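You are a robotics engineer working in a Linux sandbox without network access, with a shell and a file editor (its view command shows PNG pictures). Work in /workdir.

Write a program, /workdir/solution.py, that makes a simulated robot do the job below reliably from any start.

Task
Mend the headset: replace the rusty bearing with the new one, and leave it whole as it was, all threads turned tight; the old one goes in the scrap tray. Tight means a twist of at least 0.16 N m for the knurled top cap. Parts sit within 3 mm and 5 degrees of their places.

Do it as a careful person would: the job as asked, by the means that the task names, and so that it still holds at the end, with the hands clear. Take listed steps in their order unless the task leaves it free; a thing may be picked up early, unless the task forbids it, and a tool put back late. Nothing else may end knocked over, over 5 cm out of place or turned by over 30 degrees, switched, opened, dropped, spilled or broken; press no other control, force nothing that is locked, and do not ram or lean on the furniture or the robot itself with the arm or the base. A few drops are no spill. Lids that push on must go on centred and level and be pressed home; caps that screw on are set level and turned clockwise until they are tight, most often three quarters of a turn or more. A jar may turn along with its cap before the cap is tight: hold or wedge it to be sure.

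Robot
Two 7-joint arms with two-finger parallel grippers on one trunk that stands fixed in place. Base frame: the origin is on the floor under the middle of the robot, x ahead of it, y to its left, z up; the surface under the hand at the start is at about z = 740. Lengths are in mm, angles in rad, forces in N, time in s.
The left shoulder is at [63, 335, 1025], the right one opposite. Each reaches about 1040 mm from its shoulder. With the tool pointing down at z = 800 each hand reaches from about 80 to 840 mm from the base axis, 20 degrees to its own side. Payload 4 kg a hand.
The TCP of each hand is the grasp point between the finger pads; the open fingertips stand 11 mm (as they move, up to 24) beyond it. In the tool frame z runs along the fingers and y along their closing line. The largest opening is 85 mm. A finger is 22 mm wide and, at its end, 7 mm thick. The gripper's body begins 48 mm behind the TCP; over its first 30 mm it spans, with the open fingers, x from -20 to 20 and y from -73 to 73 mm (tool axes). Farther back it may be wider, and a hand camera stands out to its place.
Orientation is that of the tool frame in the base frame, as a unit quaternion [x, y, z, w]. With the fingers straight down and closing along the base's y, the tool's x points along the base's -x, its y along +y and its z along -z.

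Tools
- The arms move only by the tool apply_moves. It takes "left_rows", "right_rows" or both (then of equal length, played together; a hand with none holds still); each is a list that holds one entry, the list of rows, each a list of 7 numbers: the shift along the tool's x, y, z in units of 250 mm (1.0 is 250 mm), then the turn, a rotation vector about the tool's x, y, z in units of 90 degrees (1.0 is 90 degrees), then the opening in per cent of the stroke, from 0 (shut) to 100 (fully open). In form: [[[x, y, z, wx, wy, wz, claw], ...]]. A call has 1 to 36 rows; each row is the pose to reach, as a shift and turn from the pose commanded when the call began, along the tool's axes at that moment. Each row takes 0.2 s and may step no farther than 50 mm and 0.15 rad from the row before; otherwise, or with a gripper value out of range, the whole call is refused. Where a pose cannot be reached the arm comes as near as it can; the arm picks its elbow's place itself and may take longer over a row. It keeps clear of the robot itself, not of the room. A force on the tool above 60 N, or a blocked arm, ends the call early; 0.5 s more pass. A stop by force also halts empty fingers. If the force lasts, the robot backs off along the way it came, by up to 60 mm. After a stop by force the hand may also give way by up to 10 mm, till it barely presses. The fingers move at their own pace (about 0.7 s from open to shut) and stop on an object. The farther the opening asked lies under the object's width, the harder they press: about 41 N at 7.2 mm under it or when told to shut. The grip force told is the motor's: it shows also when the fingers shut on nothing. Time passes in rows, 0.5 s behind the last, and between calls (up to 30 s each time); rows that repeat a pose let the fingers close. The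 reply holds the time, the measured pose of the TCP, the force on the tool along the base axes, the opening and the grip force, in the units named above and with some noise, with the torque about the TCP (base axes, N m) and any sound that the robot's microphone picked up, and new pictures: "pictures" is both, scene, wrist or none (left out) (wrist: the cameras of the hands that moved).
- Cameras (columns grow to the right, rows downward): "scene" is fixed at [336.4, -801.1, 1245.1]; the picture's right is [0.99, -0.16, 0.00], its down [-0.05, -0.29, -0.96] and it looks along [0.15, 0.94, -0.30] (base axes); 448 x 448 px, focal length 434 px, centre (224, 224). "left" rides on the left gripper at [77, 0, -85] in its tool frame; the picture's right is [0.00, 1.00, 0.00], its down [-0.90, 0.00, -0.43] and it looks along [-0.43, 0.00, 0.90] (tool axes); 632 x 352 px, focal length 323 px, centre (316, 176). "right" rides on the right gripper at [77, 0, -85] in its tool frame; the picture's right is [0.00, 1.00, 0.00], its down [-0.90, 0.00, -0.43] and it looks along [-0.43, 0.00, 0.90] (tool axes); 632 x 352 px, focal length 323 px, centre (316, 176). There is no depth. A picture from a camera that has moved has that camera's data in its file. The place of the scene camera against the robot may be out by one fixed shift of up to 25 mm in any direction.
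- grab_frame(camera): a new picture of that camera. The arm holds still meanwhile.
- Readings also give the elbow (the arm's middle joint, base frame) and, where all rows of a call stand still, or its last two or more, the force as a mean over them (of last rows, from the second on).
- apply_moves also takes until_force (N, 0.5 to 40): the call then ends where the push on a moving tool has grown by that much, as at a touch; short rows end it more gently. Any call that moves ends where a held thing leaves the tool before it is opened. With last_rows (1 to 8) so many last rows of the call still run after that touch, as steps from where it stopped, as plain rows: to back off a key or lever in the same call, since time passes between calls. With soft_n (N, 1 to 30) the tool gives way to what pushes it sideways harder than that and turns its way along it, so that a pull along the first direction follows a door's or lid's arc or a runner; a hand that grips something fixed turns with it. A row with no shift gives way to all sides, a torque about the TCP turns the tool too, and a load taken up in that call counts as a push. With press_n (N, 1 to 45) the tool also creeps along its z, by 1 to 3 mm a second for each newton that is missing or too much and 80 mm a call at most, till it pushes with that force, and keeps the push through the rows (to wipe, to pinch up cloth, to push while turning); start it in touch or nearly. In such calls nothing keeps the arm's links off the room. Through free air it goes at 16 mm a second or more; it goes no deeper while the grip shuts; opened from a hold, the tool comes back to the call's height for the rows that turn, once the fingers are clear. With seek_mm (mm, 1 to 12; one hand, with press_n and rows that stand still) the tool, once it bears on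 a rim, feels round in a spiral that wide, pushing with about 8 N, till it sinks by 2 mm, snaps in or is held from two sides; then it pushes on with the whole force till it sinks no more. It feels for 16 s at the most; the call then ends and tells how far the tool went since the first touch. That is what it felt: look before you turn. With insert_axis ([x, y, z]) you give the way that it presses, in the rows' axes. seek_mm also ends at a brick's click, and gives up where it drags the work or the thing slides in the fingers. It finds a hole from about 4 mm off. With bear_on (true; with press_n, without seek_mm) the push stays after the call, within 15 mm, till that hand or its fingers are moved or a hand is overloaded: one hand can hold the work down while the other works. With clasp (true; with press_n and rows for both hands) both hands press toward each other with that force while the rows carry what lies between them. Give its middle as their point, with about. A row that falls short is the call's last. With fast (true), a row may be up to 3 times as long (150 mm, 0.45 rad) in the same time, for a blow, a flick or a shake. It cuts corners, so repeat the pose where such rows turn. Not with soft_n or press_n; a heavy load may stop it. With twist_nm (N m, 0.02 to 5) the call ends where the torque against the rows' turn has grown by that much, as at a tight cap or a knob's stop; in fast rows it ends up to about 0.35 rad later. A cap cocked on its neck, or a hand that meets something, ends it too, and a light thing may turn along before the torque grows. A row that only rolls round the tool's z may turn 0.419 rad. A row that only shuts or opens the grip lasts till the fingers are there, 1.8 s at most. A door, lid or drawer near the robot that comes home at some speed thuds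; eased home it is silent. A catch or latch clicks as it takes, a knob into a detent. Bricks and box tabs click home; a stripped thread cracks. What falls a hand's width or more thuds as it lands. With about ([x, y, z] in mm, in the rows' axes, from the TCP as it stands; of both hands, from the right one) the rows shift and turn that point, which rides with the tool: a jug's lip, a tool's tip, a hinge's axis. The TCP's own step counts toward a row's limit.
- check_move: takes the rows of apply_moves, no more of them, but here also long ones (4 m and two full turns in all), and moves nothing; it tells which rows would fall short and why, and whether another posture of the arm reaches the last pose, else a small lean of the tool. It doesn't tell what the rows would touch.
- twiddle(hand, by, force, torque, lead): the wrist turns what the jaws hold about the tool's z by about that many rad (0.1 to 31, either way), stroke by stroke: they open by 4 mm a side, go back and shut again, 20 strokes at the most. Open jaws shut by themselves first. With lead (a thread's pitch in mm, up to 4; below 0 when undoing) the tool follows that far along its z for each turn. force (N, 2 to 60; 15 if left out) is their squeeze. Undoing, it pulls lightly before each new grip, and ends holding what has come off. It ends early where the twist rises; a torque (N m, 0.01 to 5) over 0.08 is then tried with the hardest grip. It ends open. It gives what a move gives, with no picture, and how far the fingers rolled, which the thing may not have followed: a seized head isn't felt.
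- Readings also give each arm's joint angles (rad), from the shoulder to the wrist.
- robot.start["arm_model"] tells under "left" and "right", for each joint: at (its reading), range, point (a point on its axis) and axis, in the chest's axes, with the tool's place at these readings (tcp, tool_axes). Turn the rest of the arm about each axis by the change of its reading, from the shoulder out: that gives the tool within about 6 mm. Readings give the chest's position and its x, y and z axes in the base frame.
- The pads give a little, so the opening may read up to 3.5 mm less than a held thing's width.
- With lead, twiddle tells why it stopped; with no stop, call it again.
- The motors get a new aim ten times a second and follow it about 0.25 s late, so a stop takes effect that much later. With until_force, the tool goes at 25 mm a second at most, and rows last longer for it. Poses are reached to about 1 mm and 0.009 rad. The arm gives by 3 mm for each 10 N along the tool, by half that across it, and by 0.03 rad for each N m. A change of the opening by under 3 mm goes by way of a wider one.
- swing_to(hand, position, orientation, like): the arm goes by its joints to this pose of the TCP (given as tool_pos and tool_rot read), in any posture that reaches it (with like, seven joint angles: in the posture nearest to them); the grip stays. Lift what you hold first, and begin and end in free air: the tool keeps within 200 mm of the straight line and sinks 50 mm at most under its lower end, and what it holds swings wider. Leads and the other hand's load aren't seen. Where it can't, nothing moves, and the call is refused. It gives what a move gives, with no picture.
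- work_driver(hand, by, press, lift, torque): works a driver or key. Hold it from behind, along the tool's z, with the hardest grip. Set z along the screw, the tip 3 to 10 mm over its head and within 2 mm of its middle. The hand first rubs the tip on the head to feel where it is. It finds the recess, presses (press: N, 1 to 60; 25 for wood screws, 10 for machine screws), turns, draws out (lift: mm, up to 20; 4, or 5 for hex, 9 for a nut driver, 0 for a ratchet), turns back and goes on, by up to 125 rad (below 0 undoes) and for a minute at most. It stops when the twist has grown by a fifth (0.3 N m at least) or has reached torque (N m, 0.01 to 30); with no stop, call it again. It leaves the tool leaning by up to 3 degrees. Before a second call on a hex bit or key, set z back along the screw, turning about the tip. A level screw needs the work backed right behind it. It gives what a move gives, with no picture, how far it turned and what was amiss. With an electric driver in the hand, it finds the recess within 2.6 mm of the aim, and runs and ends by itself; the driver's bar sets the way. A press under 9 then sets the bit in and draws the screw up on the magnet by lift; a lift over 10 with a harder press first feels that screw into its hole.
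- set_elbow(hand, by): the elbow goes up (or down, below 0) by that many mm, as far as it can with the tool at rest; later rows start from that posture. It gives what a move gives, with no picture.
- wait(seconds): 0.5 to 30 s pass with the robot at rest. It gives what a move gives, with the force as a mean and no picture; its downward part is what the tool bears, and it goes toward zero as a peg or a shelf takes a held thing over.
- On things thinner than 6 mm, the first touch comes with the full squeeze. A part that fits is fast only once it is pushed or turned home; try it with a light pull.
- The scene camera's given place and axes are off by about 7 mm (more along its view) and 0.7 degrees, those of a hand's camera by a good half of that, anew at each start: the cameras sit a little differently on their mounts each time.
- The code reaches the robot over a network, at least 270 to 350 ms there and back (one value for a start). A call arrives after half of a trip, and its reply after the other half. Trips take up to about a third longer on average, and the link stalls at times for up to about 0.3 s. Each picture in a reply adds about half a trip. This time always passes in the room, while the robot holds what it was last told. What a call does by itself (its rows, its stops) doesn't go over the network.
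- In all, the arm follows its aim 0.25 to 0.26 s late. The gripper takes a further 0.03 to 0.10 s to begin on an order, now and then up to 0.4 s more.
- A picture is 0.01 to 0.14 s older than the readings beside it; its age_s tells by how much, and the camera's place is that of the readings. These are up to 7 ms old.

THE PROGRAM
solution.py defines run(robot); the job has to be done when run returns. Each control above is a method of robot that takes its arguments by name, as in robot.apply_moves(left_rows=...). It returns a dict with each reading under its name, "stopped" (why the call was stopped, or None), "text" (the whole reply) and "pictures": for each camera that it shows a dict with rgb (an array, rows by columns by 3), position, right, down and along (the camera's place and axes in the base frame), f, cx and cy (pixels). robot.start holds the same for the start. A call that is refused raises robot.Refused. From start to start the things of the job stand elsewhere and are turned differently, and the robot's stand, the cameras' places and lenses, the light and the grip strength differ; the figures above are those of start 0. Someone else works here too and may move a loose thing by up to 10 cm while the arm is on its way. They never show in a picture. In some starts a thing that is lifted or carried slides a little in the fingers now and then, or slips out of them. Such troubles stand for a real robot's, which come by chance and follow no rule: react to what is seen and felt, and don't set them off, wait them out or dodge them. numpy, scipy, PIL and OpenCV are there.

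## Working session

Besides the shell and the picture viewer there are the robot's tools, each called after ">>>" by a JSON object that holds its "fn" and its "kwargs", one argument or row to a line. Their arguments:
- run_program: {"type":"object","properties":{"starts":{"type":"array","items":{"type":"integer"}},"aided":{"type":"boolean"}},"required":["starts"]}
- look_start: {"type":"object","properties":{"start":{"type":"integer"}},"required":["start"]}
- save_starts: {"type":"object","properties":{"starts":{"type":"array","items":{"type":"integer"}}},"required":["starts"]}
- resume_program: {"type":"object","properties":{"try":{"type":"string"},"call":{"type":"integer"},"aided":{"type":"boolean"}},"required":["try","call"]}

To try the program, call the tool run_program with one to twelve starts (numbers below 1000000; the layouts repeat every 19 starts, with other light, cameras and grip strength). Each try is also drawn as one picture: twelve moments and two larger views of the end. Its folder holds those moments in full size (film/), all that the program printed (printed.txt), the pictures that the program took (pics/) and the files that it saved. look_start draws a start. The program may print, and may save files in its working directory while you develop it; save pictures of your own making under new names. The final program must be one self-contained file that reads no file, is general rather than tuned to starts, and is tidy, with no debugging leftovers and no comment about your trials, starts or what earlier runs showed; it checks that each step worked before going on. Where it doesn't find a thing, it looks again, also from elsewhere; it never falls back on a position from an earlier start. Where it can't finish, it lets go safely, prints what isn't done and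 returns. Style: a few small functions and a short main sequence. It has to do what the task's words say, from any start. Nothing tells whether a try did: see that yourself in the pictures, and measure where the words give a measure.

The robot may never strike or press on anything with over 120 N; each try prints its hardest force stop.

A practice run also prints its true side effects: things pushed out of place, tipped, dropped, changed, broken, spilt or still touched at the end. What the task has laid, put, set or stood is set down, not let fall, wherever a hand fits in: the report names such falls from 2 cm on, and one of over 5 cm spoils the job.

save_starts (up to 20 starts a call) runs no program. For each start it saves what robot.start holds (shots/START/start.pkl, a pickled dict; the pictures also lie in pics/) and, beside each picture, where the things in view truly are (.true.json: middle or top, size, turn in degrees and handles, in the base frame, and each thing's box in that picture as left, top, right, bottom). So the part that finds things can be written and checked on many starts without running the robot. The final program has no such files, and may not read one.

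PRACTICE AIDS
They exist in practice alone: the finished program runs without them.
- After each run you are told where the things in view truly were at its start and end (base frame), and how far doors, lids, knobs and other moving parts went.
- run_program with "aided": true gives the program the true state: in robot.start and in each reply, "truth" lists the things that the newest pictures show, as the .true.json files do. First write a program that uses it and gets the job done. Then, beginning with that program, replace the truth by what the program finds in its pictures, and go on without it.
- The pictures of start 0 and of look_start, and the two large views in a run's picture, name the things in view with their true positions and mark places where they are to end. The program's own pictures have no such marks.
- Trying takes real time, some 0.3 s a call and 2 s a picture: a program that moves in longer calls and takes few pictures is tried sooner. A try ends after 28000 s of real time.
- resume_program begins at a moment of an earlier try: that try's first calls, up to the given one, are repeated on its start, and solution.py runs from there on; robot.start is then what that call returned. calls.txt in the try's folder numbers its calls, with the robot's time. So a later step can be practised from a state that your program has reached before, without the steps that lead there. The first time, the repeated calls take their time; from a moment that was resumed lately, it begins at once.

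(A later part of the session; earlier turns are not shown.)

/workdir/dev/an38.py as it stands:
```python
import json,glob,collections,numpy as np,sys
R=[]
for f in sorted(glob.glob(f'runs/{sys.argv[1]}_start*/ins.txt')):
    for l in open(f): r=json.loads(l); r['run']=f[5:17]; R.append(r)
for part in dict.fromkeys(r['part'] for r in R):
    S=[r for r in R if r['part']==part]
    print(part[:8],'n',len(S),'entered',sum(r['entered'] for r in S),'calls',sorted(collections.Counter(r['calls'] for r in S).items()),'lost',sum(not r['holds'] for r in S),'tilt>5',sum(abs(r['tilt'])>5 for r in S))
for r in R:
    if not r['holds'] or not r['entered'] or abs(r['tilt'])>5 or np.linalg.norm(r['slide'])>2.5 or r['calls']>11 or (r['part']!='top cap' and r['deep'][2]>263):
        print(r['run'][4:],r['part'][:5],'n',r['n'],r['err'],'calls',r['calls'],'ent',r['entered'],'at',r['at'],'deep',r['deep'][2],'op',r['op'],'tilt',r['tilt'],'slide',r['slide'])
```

>>> {"fn": "run_program", "kwargs": {
  "starts": [101,102,103,104,105,107,112,113,117,118,119,128]
}}

```text
start 101: the program ran to its end; ended at 1282 s after 440 calls; force stops 0; side effects: none; picture: runs/039_start101/film.png
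truly, at the start (base frame, mm): new bearing middle [316.0, -170.0, 765.0], turned -90.0 degrees; black dust cover middle [501.0, -40.0, 982.0], turned -90.0 degrees; gold steerer spacer middle [501.0, -40.0, 993.0], turned -90.0 degrees; orange steerer spacer middle [501.0, -40.0, 1003.0], turned -90.0 degrees; teal collar clamp middle [501.0, -33.0, 1019.0], turned -90.0 degrees; knurled top cap middle [501.0, -40.0, 1031.0], turned -90.0 degrees; rusty bearing middle [501.0, -40.0, 972.0], turned -90.0 degrees; scrap tray top [331.0, 300.0, 756.0], turned 90.0 degrees; purple scooter frame middle [501.0, 263.0, 890.0], turned -90.0 degrees
truly, at the end (base frame, mm): new bearing middle [501.0, -39.0, 972.0], turned -88.0 degrees; black dust cover middle [501.0, -40.0, 982.0], turned -88.0 degrees; gold steerer spacer middle [501.0, -39.0, 993.0], turned -82.0 degrees; orange steerer spacer middle [501.0, -40.0, 1003.0], turned -86.0 degrees; teal collar clamp middle [501.0, -34.0, 1019.0], turned -89.0 degrees; knurled top cap middle [501.0, -40.0, 1031.0], turned -102.0 degrees; rusty bearing middle [325.0, 285.0, 759.0], turned -89.0 degrees; scrap tray top [331.0, 300.0, 756.0], turned 90.0 degrees; purple scooter frame middle [501.0, 263.0, 890.0], turned -90.0 degrees
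DECK rusty bearing [483.4 182.7  80.7] kit -17 221 t 437.3
deck done 498.1
DECK orange spacer [504.8 222.1  87.3] kit 5 261 t 812.2
t 1281.8 retries: examine(new bearing)=True examine(rusty bearing)=True examine(orange spacer)=True square(1.6)

start 102: the program ran to its end; ended at 1163 s after 384 calls; force stops 0; side effects: none; picture: runs/039_start102/film.png
truly, at the start (base frame, mm): new bearing middle [466.0, -220.0, 765.0], turned -90.0 degrees; black dust cover middle [651.0, -90.0, 982.0], turned -90.0 degrees; gold steerer spacer middle [651.0, -90.0, 993.0], turned -90.0 degrees; orange steerer spacer middle [651.0, -90.0, 1003.0], turned -90.0 degrees; teal collar clamp middle [651.0, -83.0, 1019.0], turned -90.0 degrees; knurled top cap middle [651.0, -90.0, 1031.0], turned -90.0 degrees; rusty bearing middle [651.0, -90.0, 972.0], turned -90.0 degrees; scrap tray top [481.0, 250.0, 756.0], turned 90.0 degrees; purple scooter frame middle [651.0, 213.0, 890.0], turned -90.0 degrees
truly, at the end (base frame, mm): new bearing middle [651.0, -90.0, 972.0], turned -88.0 degrees; black dust cover middle [651.0, -90.0, 982.0], turned -88.0 degrees; gold steerer spacer middle [651.0, -90.0, 993.0], turned -88.0 degrees; orange steerer spacer middle [651.0, -90.0, 1003.0], turned -88.0 degrees; teal collar clamp middle [651.0, -84.0, 1019.0], turned -90.0 degrees; knurled top cap middle [651.0, -90.0, 1031.0], turned -89.0 degrees; rusty bearing middle [471.0, 235.0, 759.0], turned -88.0 degrees; scrap tray top [481.0, 250.0, 756.0], turned 90.0 degrees; purple scooter frame middle [651.0, 213.0, 890.0], turned -90.0 degrees
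DECK rusty bearing [661.7 120.   77.7] kit 11 210 t 436.0
deck done 499.8
t 1163.0 retries: examine(new bearing)=True examine(rusty bearing)=True square(2.0) square(-1.6)

start 103: the program ran to its end; ended at 1221 s after 415 calls; force stops 0; side effects: none; picture: runs/039_start103/film.png
truly, at the start (base frame, mm): new bearing middle [316.0, -170.0, 765.0], turned -90.0 degrees; black dust cover middle [501.0, -40.0, 982.0], turned -90.0 degrees; gold steerer spacer middle [501.0, -40.0, 993.0], turned -90.0 degrees; orange steerer spacer middle [501.0, -40.0, 1003.0], turned -90.0 degrees; teal collar clamp middle [501.0, -33.0, 1019.0], turned -90.0 degrees; knurled top cap middle [501.0, -40.0, 1031.0], turned -90.0 degrees; rusty bearing middle [501.0, -40.0, 972.0], turned -90.0 degrees; scrap tray top [331.0, 300.0, 756.0], turned 90.0 degrees; purple scooter frame middle [501.0, 263.0, 890.0], turned -90.0 degrees
truly, at the end (base frame, mm): new bearing middle [501.0, -40.0, 972.0], turned -88.0 degrees; black dust cover middle [501.0, -40.0, 982.0], turned -90.0 degrees; gold steerer spacer middle [501.0, -40.0, 993.0], turned -90.0 degrees; orange steerer spacer middle [501.0, -40.0, 1003.0], turned -86.0 degrees; teal collar clamp middle [501.0, -33.0, 1019.0], turned -88.0 degrees; knurled top cap middle [501.0, -40.0, 1031.0], turned -88.0 degrees; rusty bearing middle [325.0, 284.0, 759.0], turned -88.0 degrees; scrap tray top [331.0, 300.0, 756.0], turned 90.0 degrees; purple scooter frame middle [501.0, 263.0, 890.0], turned -90.0 degrees
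DECK rusty bearing [479.6 207.2  84.7] kit -21 246 t 425.6
deck done 535.6
DECK orange spacer [498.8 180.7  79.6] kit -2 219 t 847.6
t 1221.2 retries: examine(new bearing)=True examine(rusty bearing)=True examine(orange spacer)=True square(2.0)

start 104: the program ran to its end; ended at 1253 s after 444 calls; force stops 0; side effects: none; picture: runs/039_start104/film.png
truly, at the start (base frame, mm): new bearing middle [316.0, -170.0, 765.0], turned -90.0 degrees; black dust cover middle [501.0, -40.0, 982.0], turned -90.0 degrees; gold steerer spacer middle [501.0, -40.0, 993.0], turned -90.0 degrees; orange steerer spacer middle [501.0, -40.0, 1003.0], turned -90.0 degrees; teal collar clamp middle [501.0, -33.0, 1019.0], turned -90.0 degrees; knurled top cap middle [501.0, -40.0, 1031.0], turned -90.0 degrees; rusty bearing middle [501.0, -40.0, 972.0], turned -90.0 degrees; scrap tray top [331.0, 300.0, 756.0], turned 90.0 degrees; purple scooter frame middle [501.0, 263.0, 890.0], turned -90.0 degrees
truly, at the end (base frame, mm): new bearing middle [502.0, -39.0, 972.0], turned -88.0 degrees; black dust cover middle [501.0, -39.0, 982.0], turned -88.0 degrees; gold steerer spacer middle [501.0, -40.0, 993.0], turned -88.0 degrees; orange steerer spacer middle [501.0, -39.0, 1003.0], turned -86.0 degrees; teal collar clamp middle [501.0, -34.0, 1019.0], turned -91.0 degrees; knurled top cap middle [501.0, -40.0, 1031.0], turned -91.0 degrees; rusty bearing middle [325.0, 283.0, 759.0], turned -89.0 degrees; scrap tray top [331.0, 300.0, 756.0], turned 90.0 degrees; purple scooter frame middle [501.0, 263.0, 890.0], turned -90.0 degrees
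DECK rusty bearing [492.8 156.4  75.6] kit -8 197 t 448.9
deck done 511.2
DECK orange spacer [508.5 180.6  79.5] kit 7 222 t 856.0
t 1252.9 retries: examine(new bearing)=True examine(rusty bearing)=True examine(orange spacer)=True

start 105: the program ran to its end; ended at 1225 s after 388 calls; force stops 0; side effects: none; picture: runs/039_start105/film.png
truly, at the start (base frame, mm): new bearing middle [316.0, -120.0, 765.0], turned -90.0 degrees; black dust cover middle [501.0, 10.0, 982.0], turned -90.0 degrees; gold steerer spacer middle [501.0, 10.0, 993.0], turned -90.0 degrees; orange steerer spacer middle [501.0, 10.0, 1003.0], turned -90.0 degrees; teal collar clamp middle [501.0, 17.0, 1019.0], turned -90.0 degrees; knurled top cap middle [501.0, 10.0, 1031.0], turned -90.0 degrees; rusty bearing middle [501.0, 10.0, 972.0], turned -90.0 degrees; scrap tray top [331.0, 350.0, 756.0], turned 90.0 degrees; purple scooter frame middle [501.0, 313.0, 890.0], turned -90.0 degrees
truly, at the end (base frame, mm): new bearing middle [501.0, 10.0, 972.0], turned -87.0 degrees; black dust cover middle [501.0, 11.0, 982.0], turned -87.0 degrees; gold steerer spacer middle [501.0, 10.0, 993.0], turned -88.0 degrees; orange steerer spacer middle [501.0, 10.0, 1003.0], turned -87.0 degrees; teal collar clamp middle [501.0, 17.0, 1019.0], turned -90.0 degrees; knurled top cap middle [501.0, 10.0, 1031.0], turned -87.0 degrees; rusty bearing middle [326.0, 335.0, 759.0], turned -88.0 degrees; scrap tray top [331.0, 350.0, 756.0], turned 90.0 degrees; purple scooter frame middle [501.0, 313.0, 890.0], turned -90.0 degrees
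DECK rusty bearing [498.4 263.9  85.9] kit -4 253 t 423.0
deck done 535.3
DECK orange spacer [511.9 259.4  85. ] kit 10 249 t 819.4
t 1224.8 retries: examine(new bearing)=True examine(rusty bearing)=True examine(orange spacer)=True

start 107: the program ran to its end; ended at 1323 s after 448 calls; force stops 0; side effects: none; picture: runs/039_start107/film.png
truly, at the start (base frame, mm): new bearing middle [466.0, -220.0, 765.0], turned -90.0 degrees; black dust cover middle [651.0, -90.0, 982.0], turned -90.0 degrees; gold steerer spacer middle [651.0, -90.0, 993.0], turned -90.0 degrees; orange steerer spacer middle [651.0, -90.0, 1003.0], turned -90.0 degrees; teal collar clamp middle [651.0, -83.0, 1019.0], turned -90.0 degrees; knurled top cap middle [651.0, -90.0, 1031.0], turned -90.0 degrees; rusty bearing middle [651.0, -90.0, 972.0], turned -90.0 degrees; scrap tray top [481.0, 250.0, 756.0], turned 90.0 degrees; purple scooter frame middle [651.0, 213.0, 890.0], turned -90.0 degrees
truly, at the end (base frame, mm): new bearing middle [651.0, -90.0, 972.0], turned -88.0 degrees; black dust cover middle [651.0, -90.0, 982.0], turned -88.0 degrees; gold steerer spacer middle [651.0, -90.0, 993.0], turned -85.0 degrees; orange steerer spacer middle [651.0, -90.0, 1003.0], turned -85.0 degrees; teal collar clamp middle [651.0, -83.0, 1019.0], turned -91.0 degrees; knurled top cap middle [651.0, -90.0, 1031.0], turned -89.0 degrees; rusty bearing middle [470.0, 236.0, 759.0], turned -151.0 degrees; scrap tray top [481.0, 250.0, 756.0], turned 90.0 degrees; purple scooter frame middle [651.0, 213.0, 890.0], turned -90.0 degrees
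DECK rusty bearing [635.8 128.5  77.7] kit -15 217 t 460.2
deck done 512.3
t 1322.4 retries: examine(new bearing)=True examine(rusty bearing)=True pick_up(compression ring)@615 examine(compression ring)=False examine(compression ring)=True examine(clamp)=True examine(clamp)=True

start 112: the program ran to its end; ended at 1302 s after 406 calls; force stops 0; side effects: none; picture: runs/039_start112/film.png
truly, at the start (base frame, mm): new bearing middle [466.0, -220.0, 765.0], turned -90.0 degrees; black dust cover middle [651.0, -90.0, 982.0], turned -90.0 degrees; gold steerer spacer middle [651.0, -90.0, 993.0], turned -90.0 degrees; orange steerer spacer middle [651.0, -90.0, 1003.0], turned -90.0 degrees; teal collar clamp middle [651.0, -83.0, 1019.0], turned -90.0 degrees; knurled top cap middle [651.0, -90.0, 1031.0], turned -90.0 degrees; rusty bearing middle [651.0, -90.0, 972.0], turned -90.0 degrees; scrap tray top [481.0, 250.0, 756.0], turned 90.0 degrees; purple scooter frame middle [651.0, 213.0, 890.0], turned -90.0 degrees
truly, at the end (base frame, mm): new bearing middle [651.0, -90.0, 972.0], turned -88.0 degrees; black dust cover middle [652.0, -90.0, 982.0], turned -89.0 degrees; gold steerer spacer middle [651.0, -90.0, 993.0], turned -91.0 degrees; orange steerer spacer middle [651.0, -90.0, 1003.0], turned -80.0 degrees; teal collar clamp middle [651.0, -84.0, 1019.0], turned -90.0 degrees; knurled top cap middle [651.0, -90.0, 1031.0], turned -92.0 degrees; rusty bearing middle [472.0, 237.0, 759.0], turned -85.0 degrees; scrap tray top [481.0, 250.0, 756.0], turned 90.0 degrees; purple scooter frame middle [651.0, 213.0, 890.0], turned -90.0 degrees
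DECK rusty bearing [629.2 174.5  86.4] kit -23 264 t 460.3
deck done 650.8
t 1301.7 retries: examine(new bearing)=True take_off(rusty bearing)@433 examine(rusty bearing)=True pick_up(rusty bearing)@542 examine(rusty bearing)=False examine(rusty bearing)=True examine(compression ring)=True

start 113: the program ran to its end; ended at 1265 s after 438 calls; force stops 0; side effects: none; picture: runs/039_start113/film.png
truly, at the start (base frame, mm): new bearing middle [416.0, -220.0, 765.0], turned -90.0 degrees; black dust cover middle [601.0, -89.0, 982.0], turned -90.0 degrees; gold steerer spacer middle [601.0, -89.0, 993.0], turned -90.0 degrees; orange steerer spacer middle [601.0, -89.0, 1003.0], turned -90.0 degrees; teal collar clamp middle [601.0, -83.0, 1019.0], turned -90.0 degrees; knurled top cap middle [601.0, -89.0, 1031.0], turned -90.0 degrees; rusty bearing middle [601.0, -89.0, 972.0], turned -90.0 degrees; scrap tray top [431.0, 250.0, 756.0], turned 90.0 degrees; purple scooter frame middle [601.0, 213.0, 890.0], turned -90.0 degrees; scrap tray middle [431.0, 250.0, 764.0], turned -90.0 degrees
truly, at the end (base frame, mm): new bearing middle [601.0, -90.0, 972.0], turned -88.0 degrees; black dust cover middle [601.0, -89.0, 982.0], turned -81.0 degrees; gold steerer spacer middle [601.0, -89.0, 993.0], turned -81.0 degrees; orange steerer spacer middle [602.0, -90.0, 1003.0], turned -81.0 degrees; teal collar clamp middle [601.0, -83.0, 1019.0], turned -89.0 degrees; knurled top cap middle [601.0, -89.0, 1031.0], turned -88.0 degrees; rusty bearing middle [421.0, 237.0, 759.0], turned -88.0 degrees; scrap tray top [431.0, 250.0, 756.0], turned 90.0 degrees; purple scooter frame middle [601.0, 213.0, 890.0], turned -90.0 degrees
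DECK rusty bearing [593.8 115.6  77.4] kit -7 207 t 456.9
deck done 520.9
DECK orange spacer [583.3 106.8  75. ] kit -19 197 t 865.7
t 1264.5 retries: examine(new bearing)=True take_off(rusty bearing)@429 examine(rusty bearing)=True examine(orange spacer)=True square(2.3)

start 117: the program ran to its end; ended at 1245 s after 412 calls; force stops 0; side effects: none; picture: runs/039_start117/film.png
truly, at the start (base frame, mm): new bearing middle [466.0, -220.0, 765.0], turned -90.0 degrees; black dust cover middle [651.0, -89.0, 982.0], turned -90.0 degrees; gold steerer spacer middle [651.0, -89.0, 993.0], turned -90.0 degrees; orange steerer spacer middle [651.0, -89.0, 1003.0], turned -90.0 degrees; teal collar clamp middle [651.0, -83.0, 1019.0], turned -90.0 degrees; knurled top cap middle [651.0, -89.0, 1031.0], turned -90.0 degrees; rusty bearing middle [651.0, -89.0, 972.0], turned -90.0 degrees; scrap tray top [481.0, 250.0, 756.0], turned 90.0 degrees; purple scooter frame middle [651.0, 213.0, 890.0], turned -90.0 degrees
truly, at the end (base frame, mm): new bearing middle [651.0, -89.0, 972.0], turned -87.0 degrees; black dust cover middle [651.0, -89.0, 982.0], turned -88.0 degrees; gold steerer spacer middle [651.0, -89.0, 993.0], turned -90.0 degrees; orange steerer spacer middle [651.0, -89.0, 1003.0], turned -90.0 degrees; teal collar clamp middle [651.0, -83.0, 1019.0], turned -89.0 degrees; knurled top cap middle [651.0, -89.0, 1031.0], turned -91.0 degrees; rusty bearing middle [470.0, 236.0, 759.0], turned -88.0 degrees; scrap tray top [481.0, 250.0, 756.0], turned 90.0 degrees; purple scooter frame middle [651.0, 213.0, 890.0], turned -90.0 degrees
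DECK rusty bearing [633.  149.9  83.7] kit -17 238 t 445.0
deck done 558.2
t 1244.6 retries: examine(new bearing)=True examine(rusty bearing)=True

start 118: the program ran to its end; ended at 1299 s after 421 calls; force stops 0; side effects: none; picture: runs/039_start118/film.png
truly, at the start (base frame, mm): new bearing middle [416.0, -170.0, 765.0], turned -90.0 degrees; black dust cover middle [601.0, -40.0, 982.0], turned -90.0 degrees; gold steerer spacer middle [601.0, -40.0, 993.0], turned -90.0 degrees; orange steerer spacer middle [601.0, -40.0, 1003.0], turned -90.0 degrees; teal collar clamp middle [601.0, -33.0, 1019.0], turned -90.0 degrees; knurled top cap middle [601.0, -40.0, 1031.0], turned -90.0 degrees; rusty bearing middle [601.0, -40.0, 972.0], turned -90.0 degrees; scrap tray top [431.0, 300.0, 756.0], turned 90.0 degrees
truly, at the end (base frame, mm): new bearing middle [601.0, -40.0, 972.0], turned -88.0 degrees; black dust cover middle [601.0, -40.0, 982.0], turned -87.0 degrees; gold steerer spacer middle [601.0, -39.0, 993.0], turned -88.0 degrees; orange steerer spacer middle [601.0, -40.0, 1003.0], turned -69.0 degrees; teal collar clamp middle [601.0, -34.0, 1019.0], turned -89.0 degrees; knurled top cap middle [601.0, -40.0, 1031.0], turned -90.0 degrees; rusty bearing middle [422.0, 284.0, 759.0], turned -89.0 degrees; scrap tray top [431.0, 300.0, 756.0], turned 90.0 degrees; purple scooter frame middle [601.0, 263.0, 890.0], turned -90.0 degrees
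DECK rusty bearing [587.8 218.8  86.9] kit -13 259 t 428.9
deck done 546.4
DECK orange spacer [600.5 205.1  84.2] kit -1 245 t 873.3
t 1298.7 retries: examine(new bearing)=True examine(rusty bearing)=True examine(orange spacer)=True square(1.9)

start 119: the program ran to its end; ended at 1254 s after 411 calls; force stops 0; side effects: none; picture: runs/039_start119/film.png
truly, at the start (base frame, mm): new bearing middle [466.0, -270.0, 765.0], turned -90.0 degrees; black dust cover middle [651.0, -139.0, 982.0], turned -90.0 degrees; gold steerer spacer middle [651.0, -139.0, 993.0], turned -90.0 degrees; orange steerer spacer middle [651.0, -139.0, 1003.0], turned -90.0 degrees; teal collar clamp middle [651.0, -133.0, 1019.0], turned -90.0 degrees; knurled top cap middle [651.0, -139.0, 1031.0], turned -90.0 degrees; rusty bearing middle [651.0, -139.0, 972.0], turned -90.0 degrees; scrap tray top [481.0, 200.0, 756.0], turned 90.0 degrees; purple scooter frame middle [651.0, 163.0, 890.0], turned -90.0 degrees; scrap tray middle [481.0, 200.0, 764.0], turned -90.0 degrees
truly, at the end (base frame, mm): new bearing middle [651.0, -139.0, 972.0], turned -88.0 degrees; black dust cover middle [651.0, -139.0, 982.0], turned -89.0 degrees; gold steerer spacer middle [651.0, -139.0, 993.0], turned -89.0 degrees; orange steerer spacer middle [651.0, -139.0, 1003.0], turned -89.0 degrees; teal collar clamp middle [651.0, -133.0, 1019.0], turned -90.0 degrees; knurled top cap middle [651.0, -139.0, 1031.0], turned -91.0 degrees; rusty bearing middle [471.0, 186.0, 759.0], turned -87.0 degrees; scrap tray top [481.0, 200.0, 756.0], turned 90.0 degrees; purple scooter frame middle [651.0, 163.0, 890.0], turned -90.0 degrees
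DECK rusty bearing [634.5  58.   75.8] kit -18 199 t 463.9
deck done 564.5
t 1254.2 retries: examine(new bearing)=True examine(rusty bearing)=True pick_up(rusty bearing)@516 examine(rusty bearing)=True examine(compression ring)=False examine(compression ring)=True

start 128: the program ran to its end; ended at 1286 s after 403 calls; force stops 0; side effects: none; picture: runs/039_start128/film.png
truly, at the start (base frame, mm): new bearing middle [416.0, -170.0, 765.0], turned -90.0 degrees; black dust cover middle [601.0, -40.0, 982.0], turned -90.0 degrees; gold steerer spacer middle [601.0, -40.0, 993.0], turned -90.0 degrees; orange steerer spacer middle [601.0, -40.0, 1003.0], turned -90.0 degrees; teal collar clamp middle [601.0, -33.0, 1019.0], turned -90.0 degrees; knurled top cap middle [601.0, -40.0, 1031.0], turned -90.0 degrees; rusty bearing middle [601.0, -40.0, 972.0], turned -90.0 degrees; scrap tray top [431.0, 300.0, 756.0], turned 90.0 degrees; purple scooter frame middle [601.0, 263.0, 890.0], turned -90.0 degrees
truly, at the end (base frame, mm): new bearing middle [601.0, -39.0, 972.0], turned -88.0 degrees; black dust cover middle [600.0, -40.0, 982.0], turned -89.0 degrees; gold steerer spacer middle [601.0, -39.0, 993.0], turned -89.0 degrees; orange steerer spacer middle [600.0, -40.0, 1003.0], turned -81.0 degrees; teal collar clamp middle [601.0, -34.0, 1019.0], turned -93.0 degrees; knurled top cap middle [601.0, -40.0, 1031.0], turned -87.0 degrees; rusty bearing middle [423.0, 285.0, 759.0], turned -22.0 degrees; scrap tray top [431.0, 300.0, 756.0], turned 90.0 degrees; purple scooter frame middle [601.0, 263.0, 890.0], turned -90.0 degrees
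DECK rusty bearing [612.3 211.1  83.8] kit 10 253 t 437.2
deck done 517.2
DECK orange spacer [583.4 209.1  85. ] kit -18 249 t 838.1
t 1285.6 retries: examine(new bearing)=True examine(rusty bearing)=True examine(orange spacer)=True examine(clamp)=False examine(clamp)=True
```

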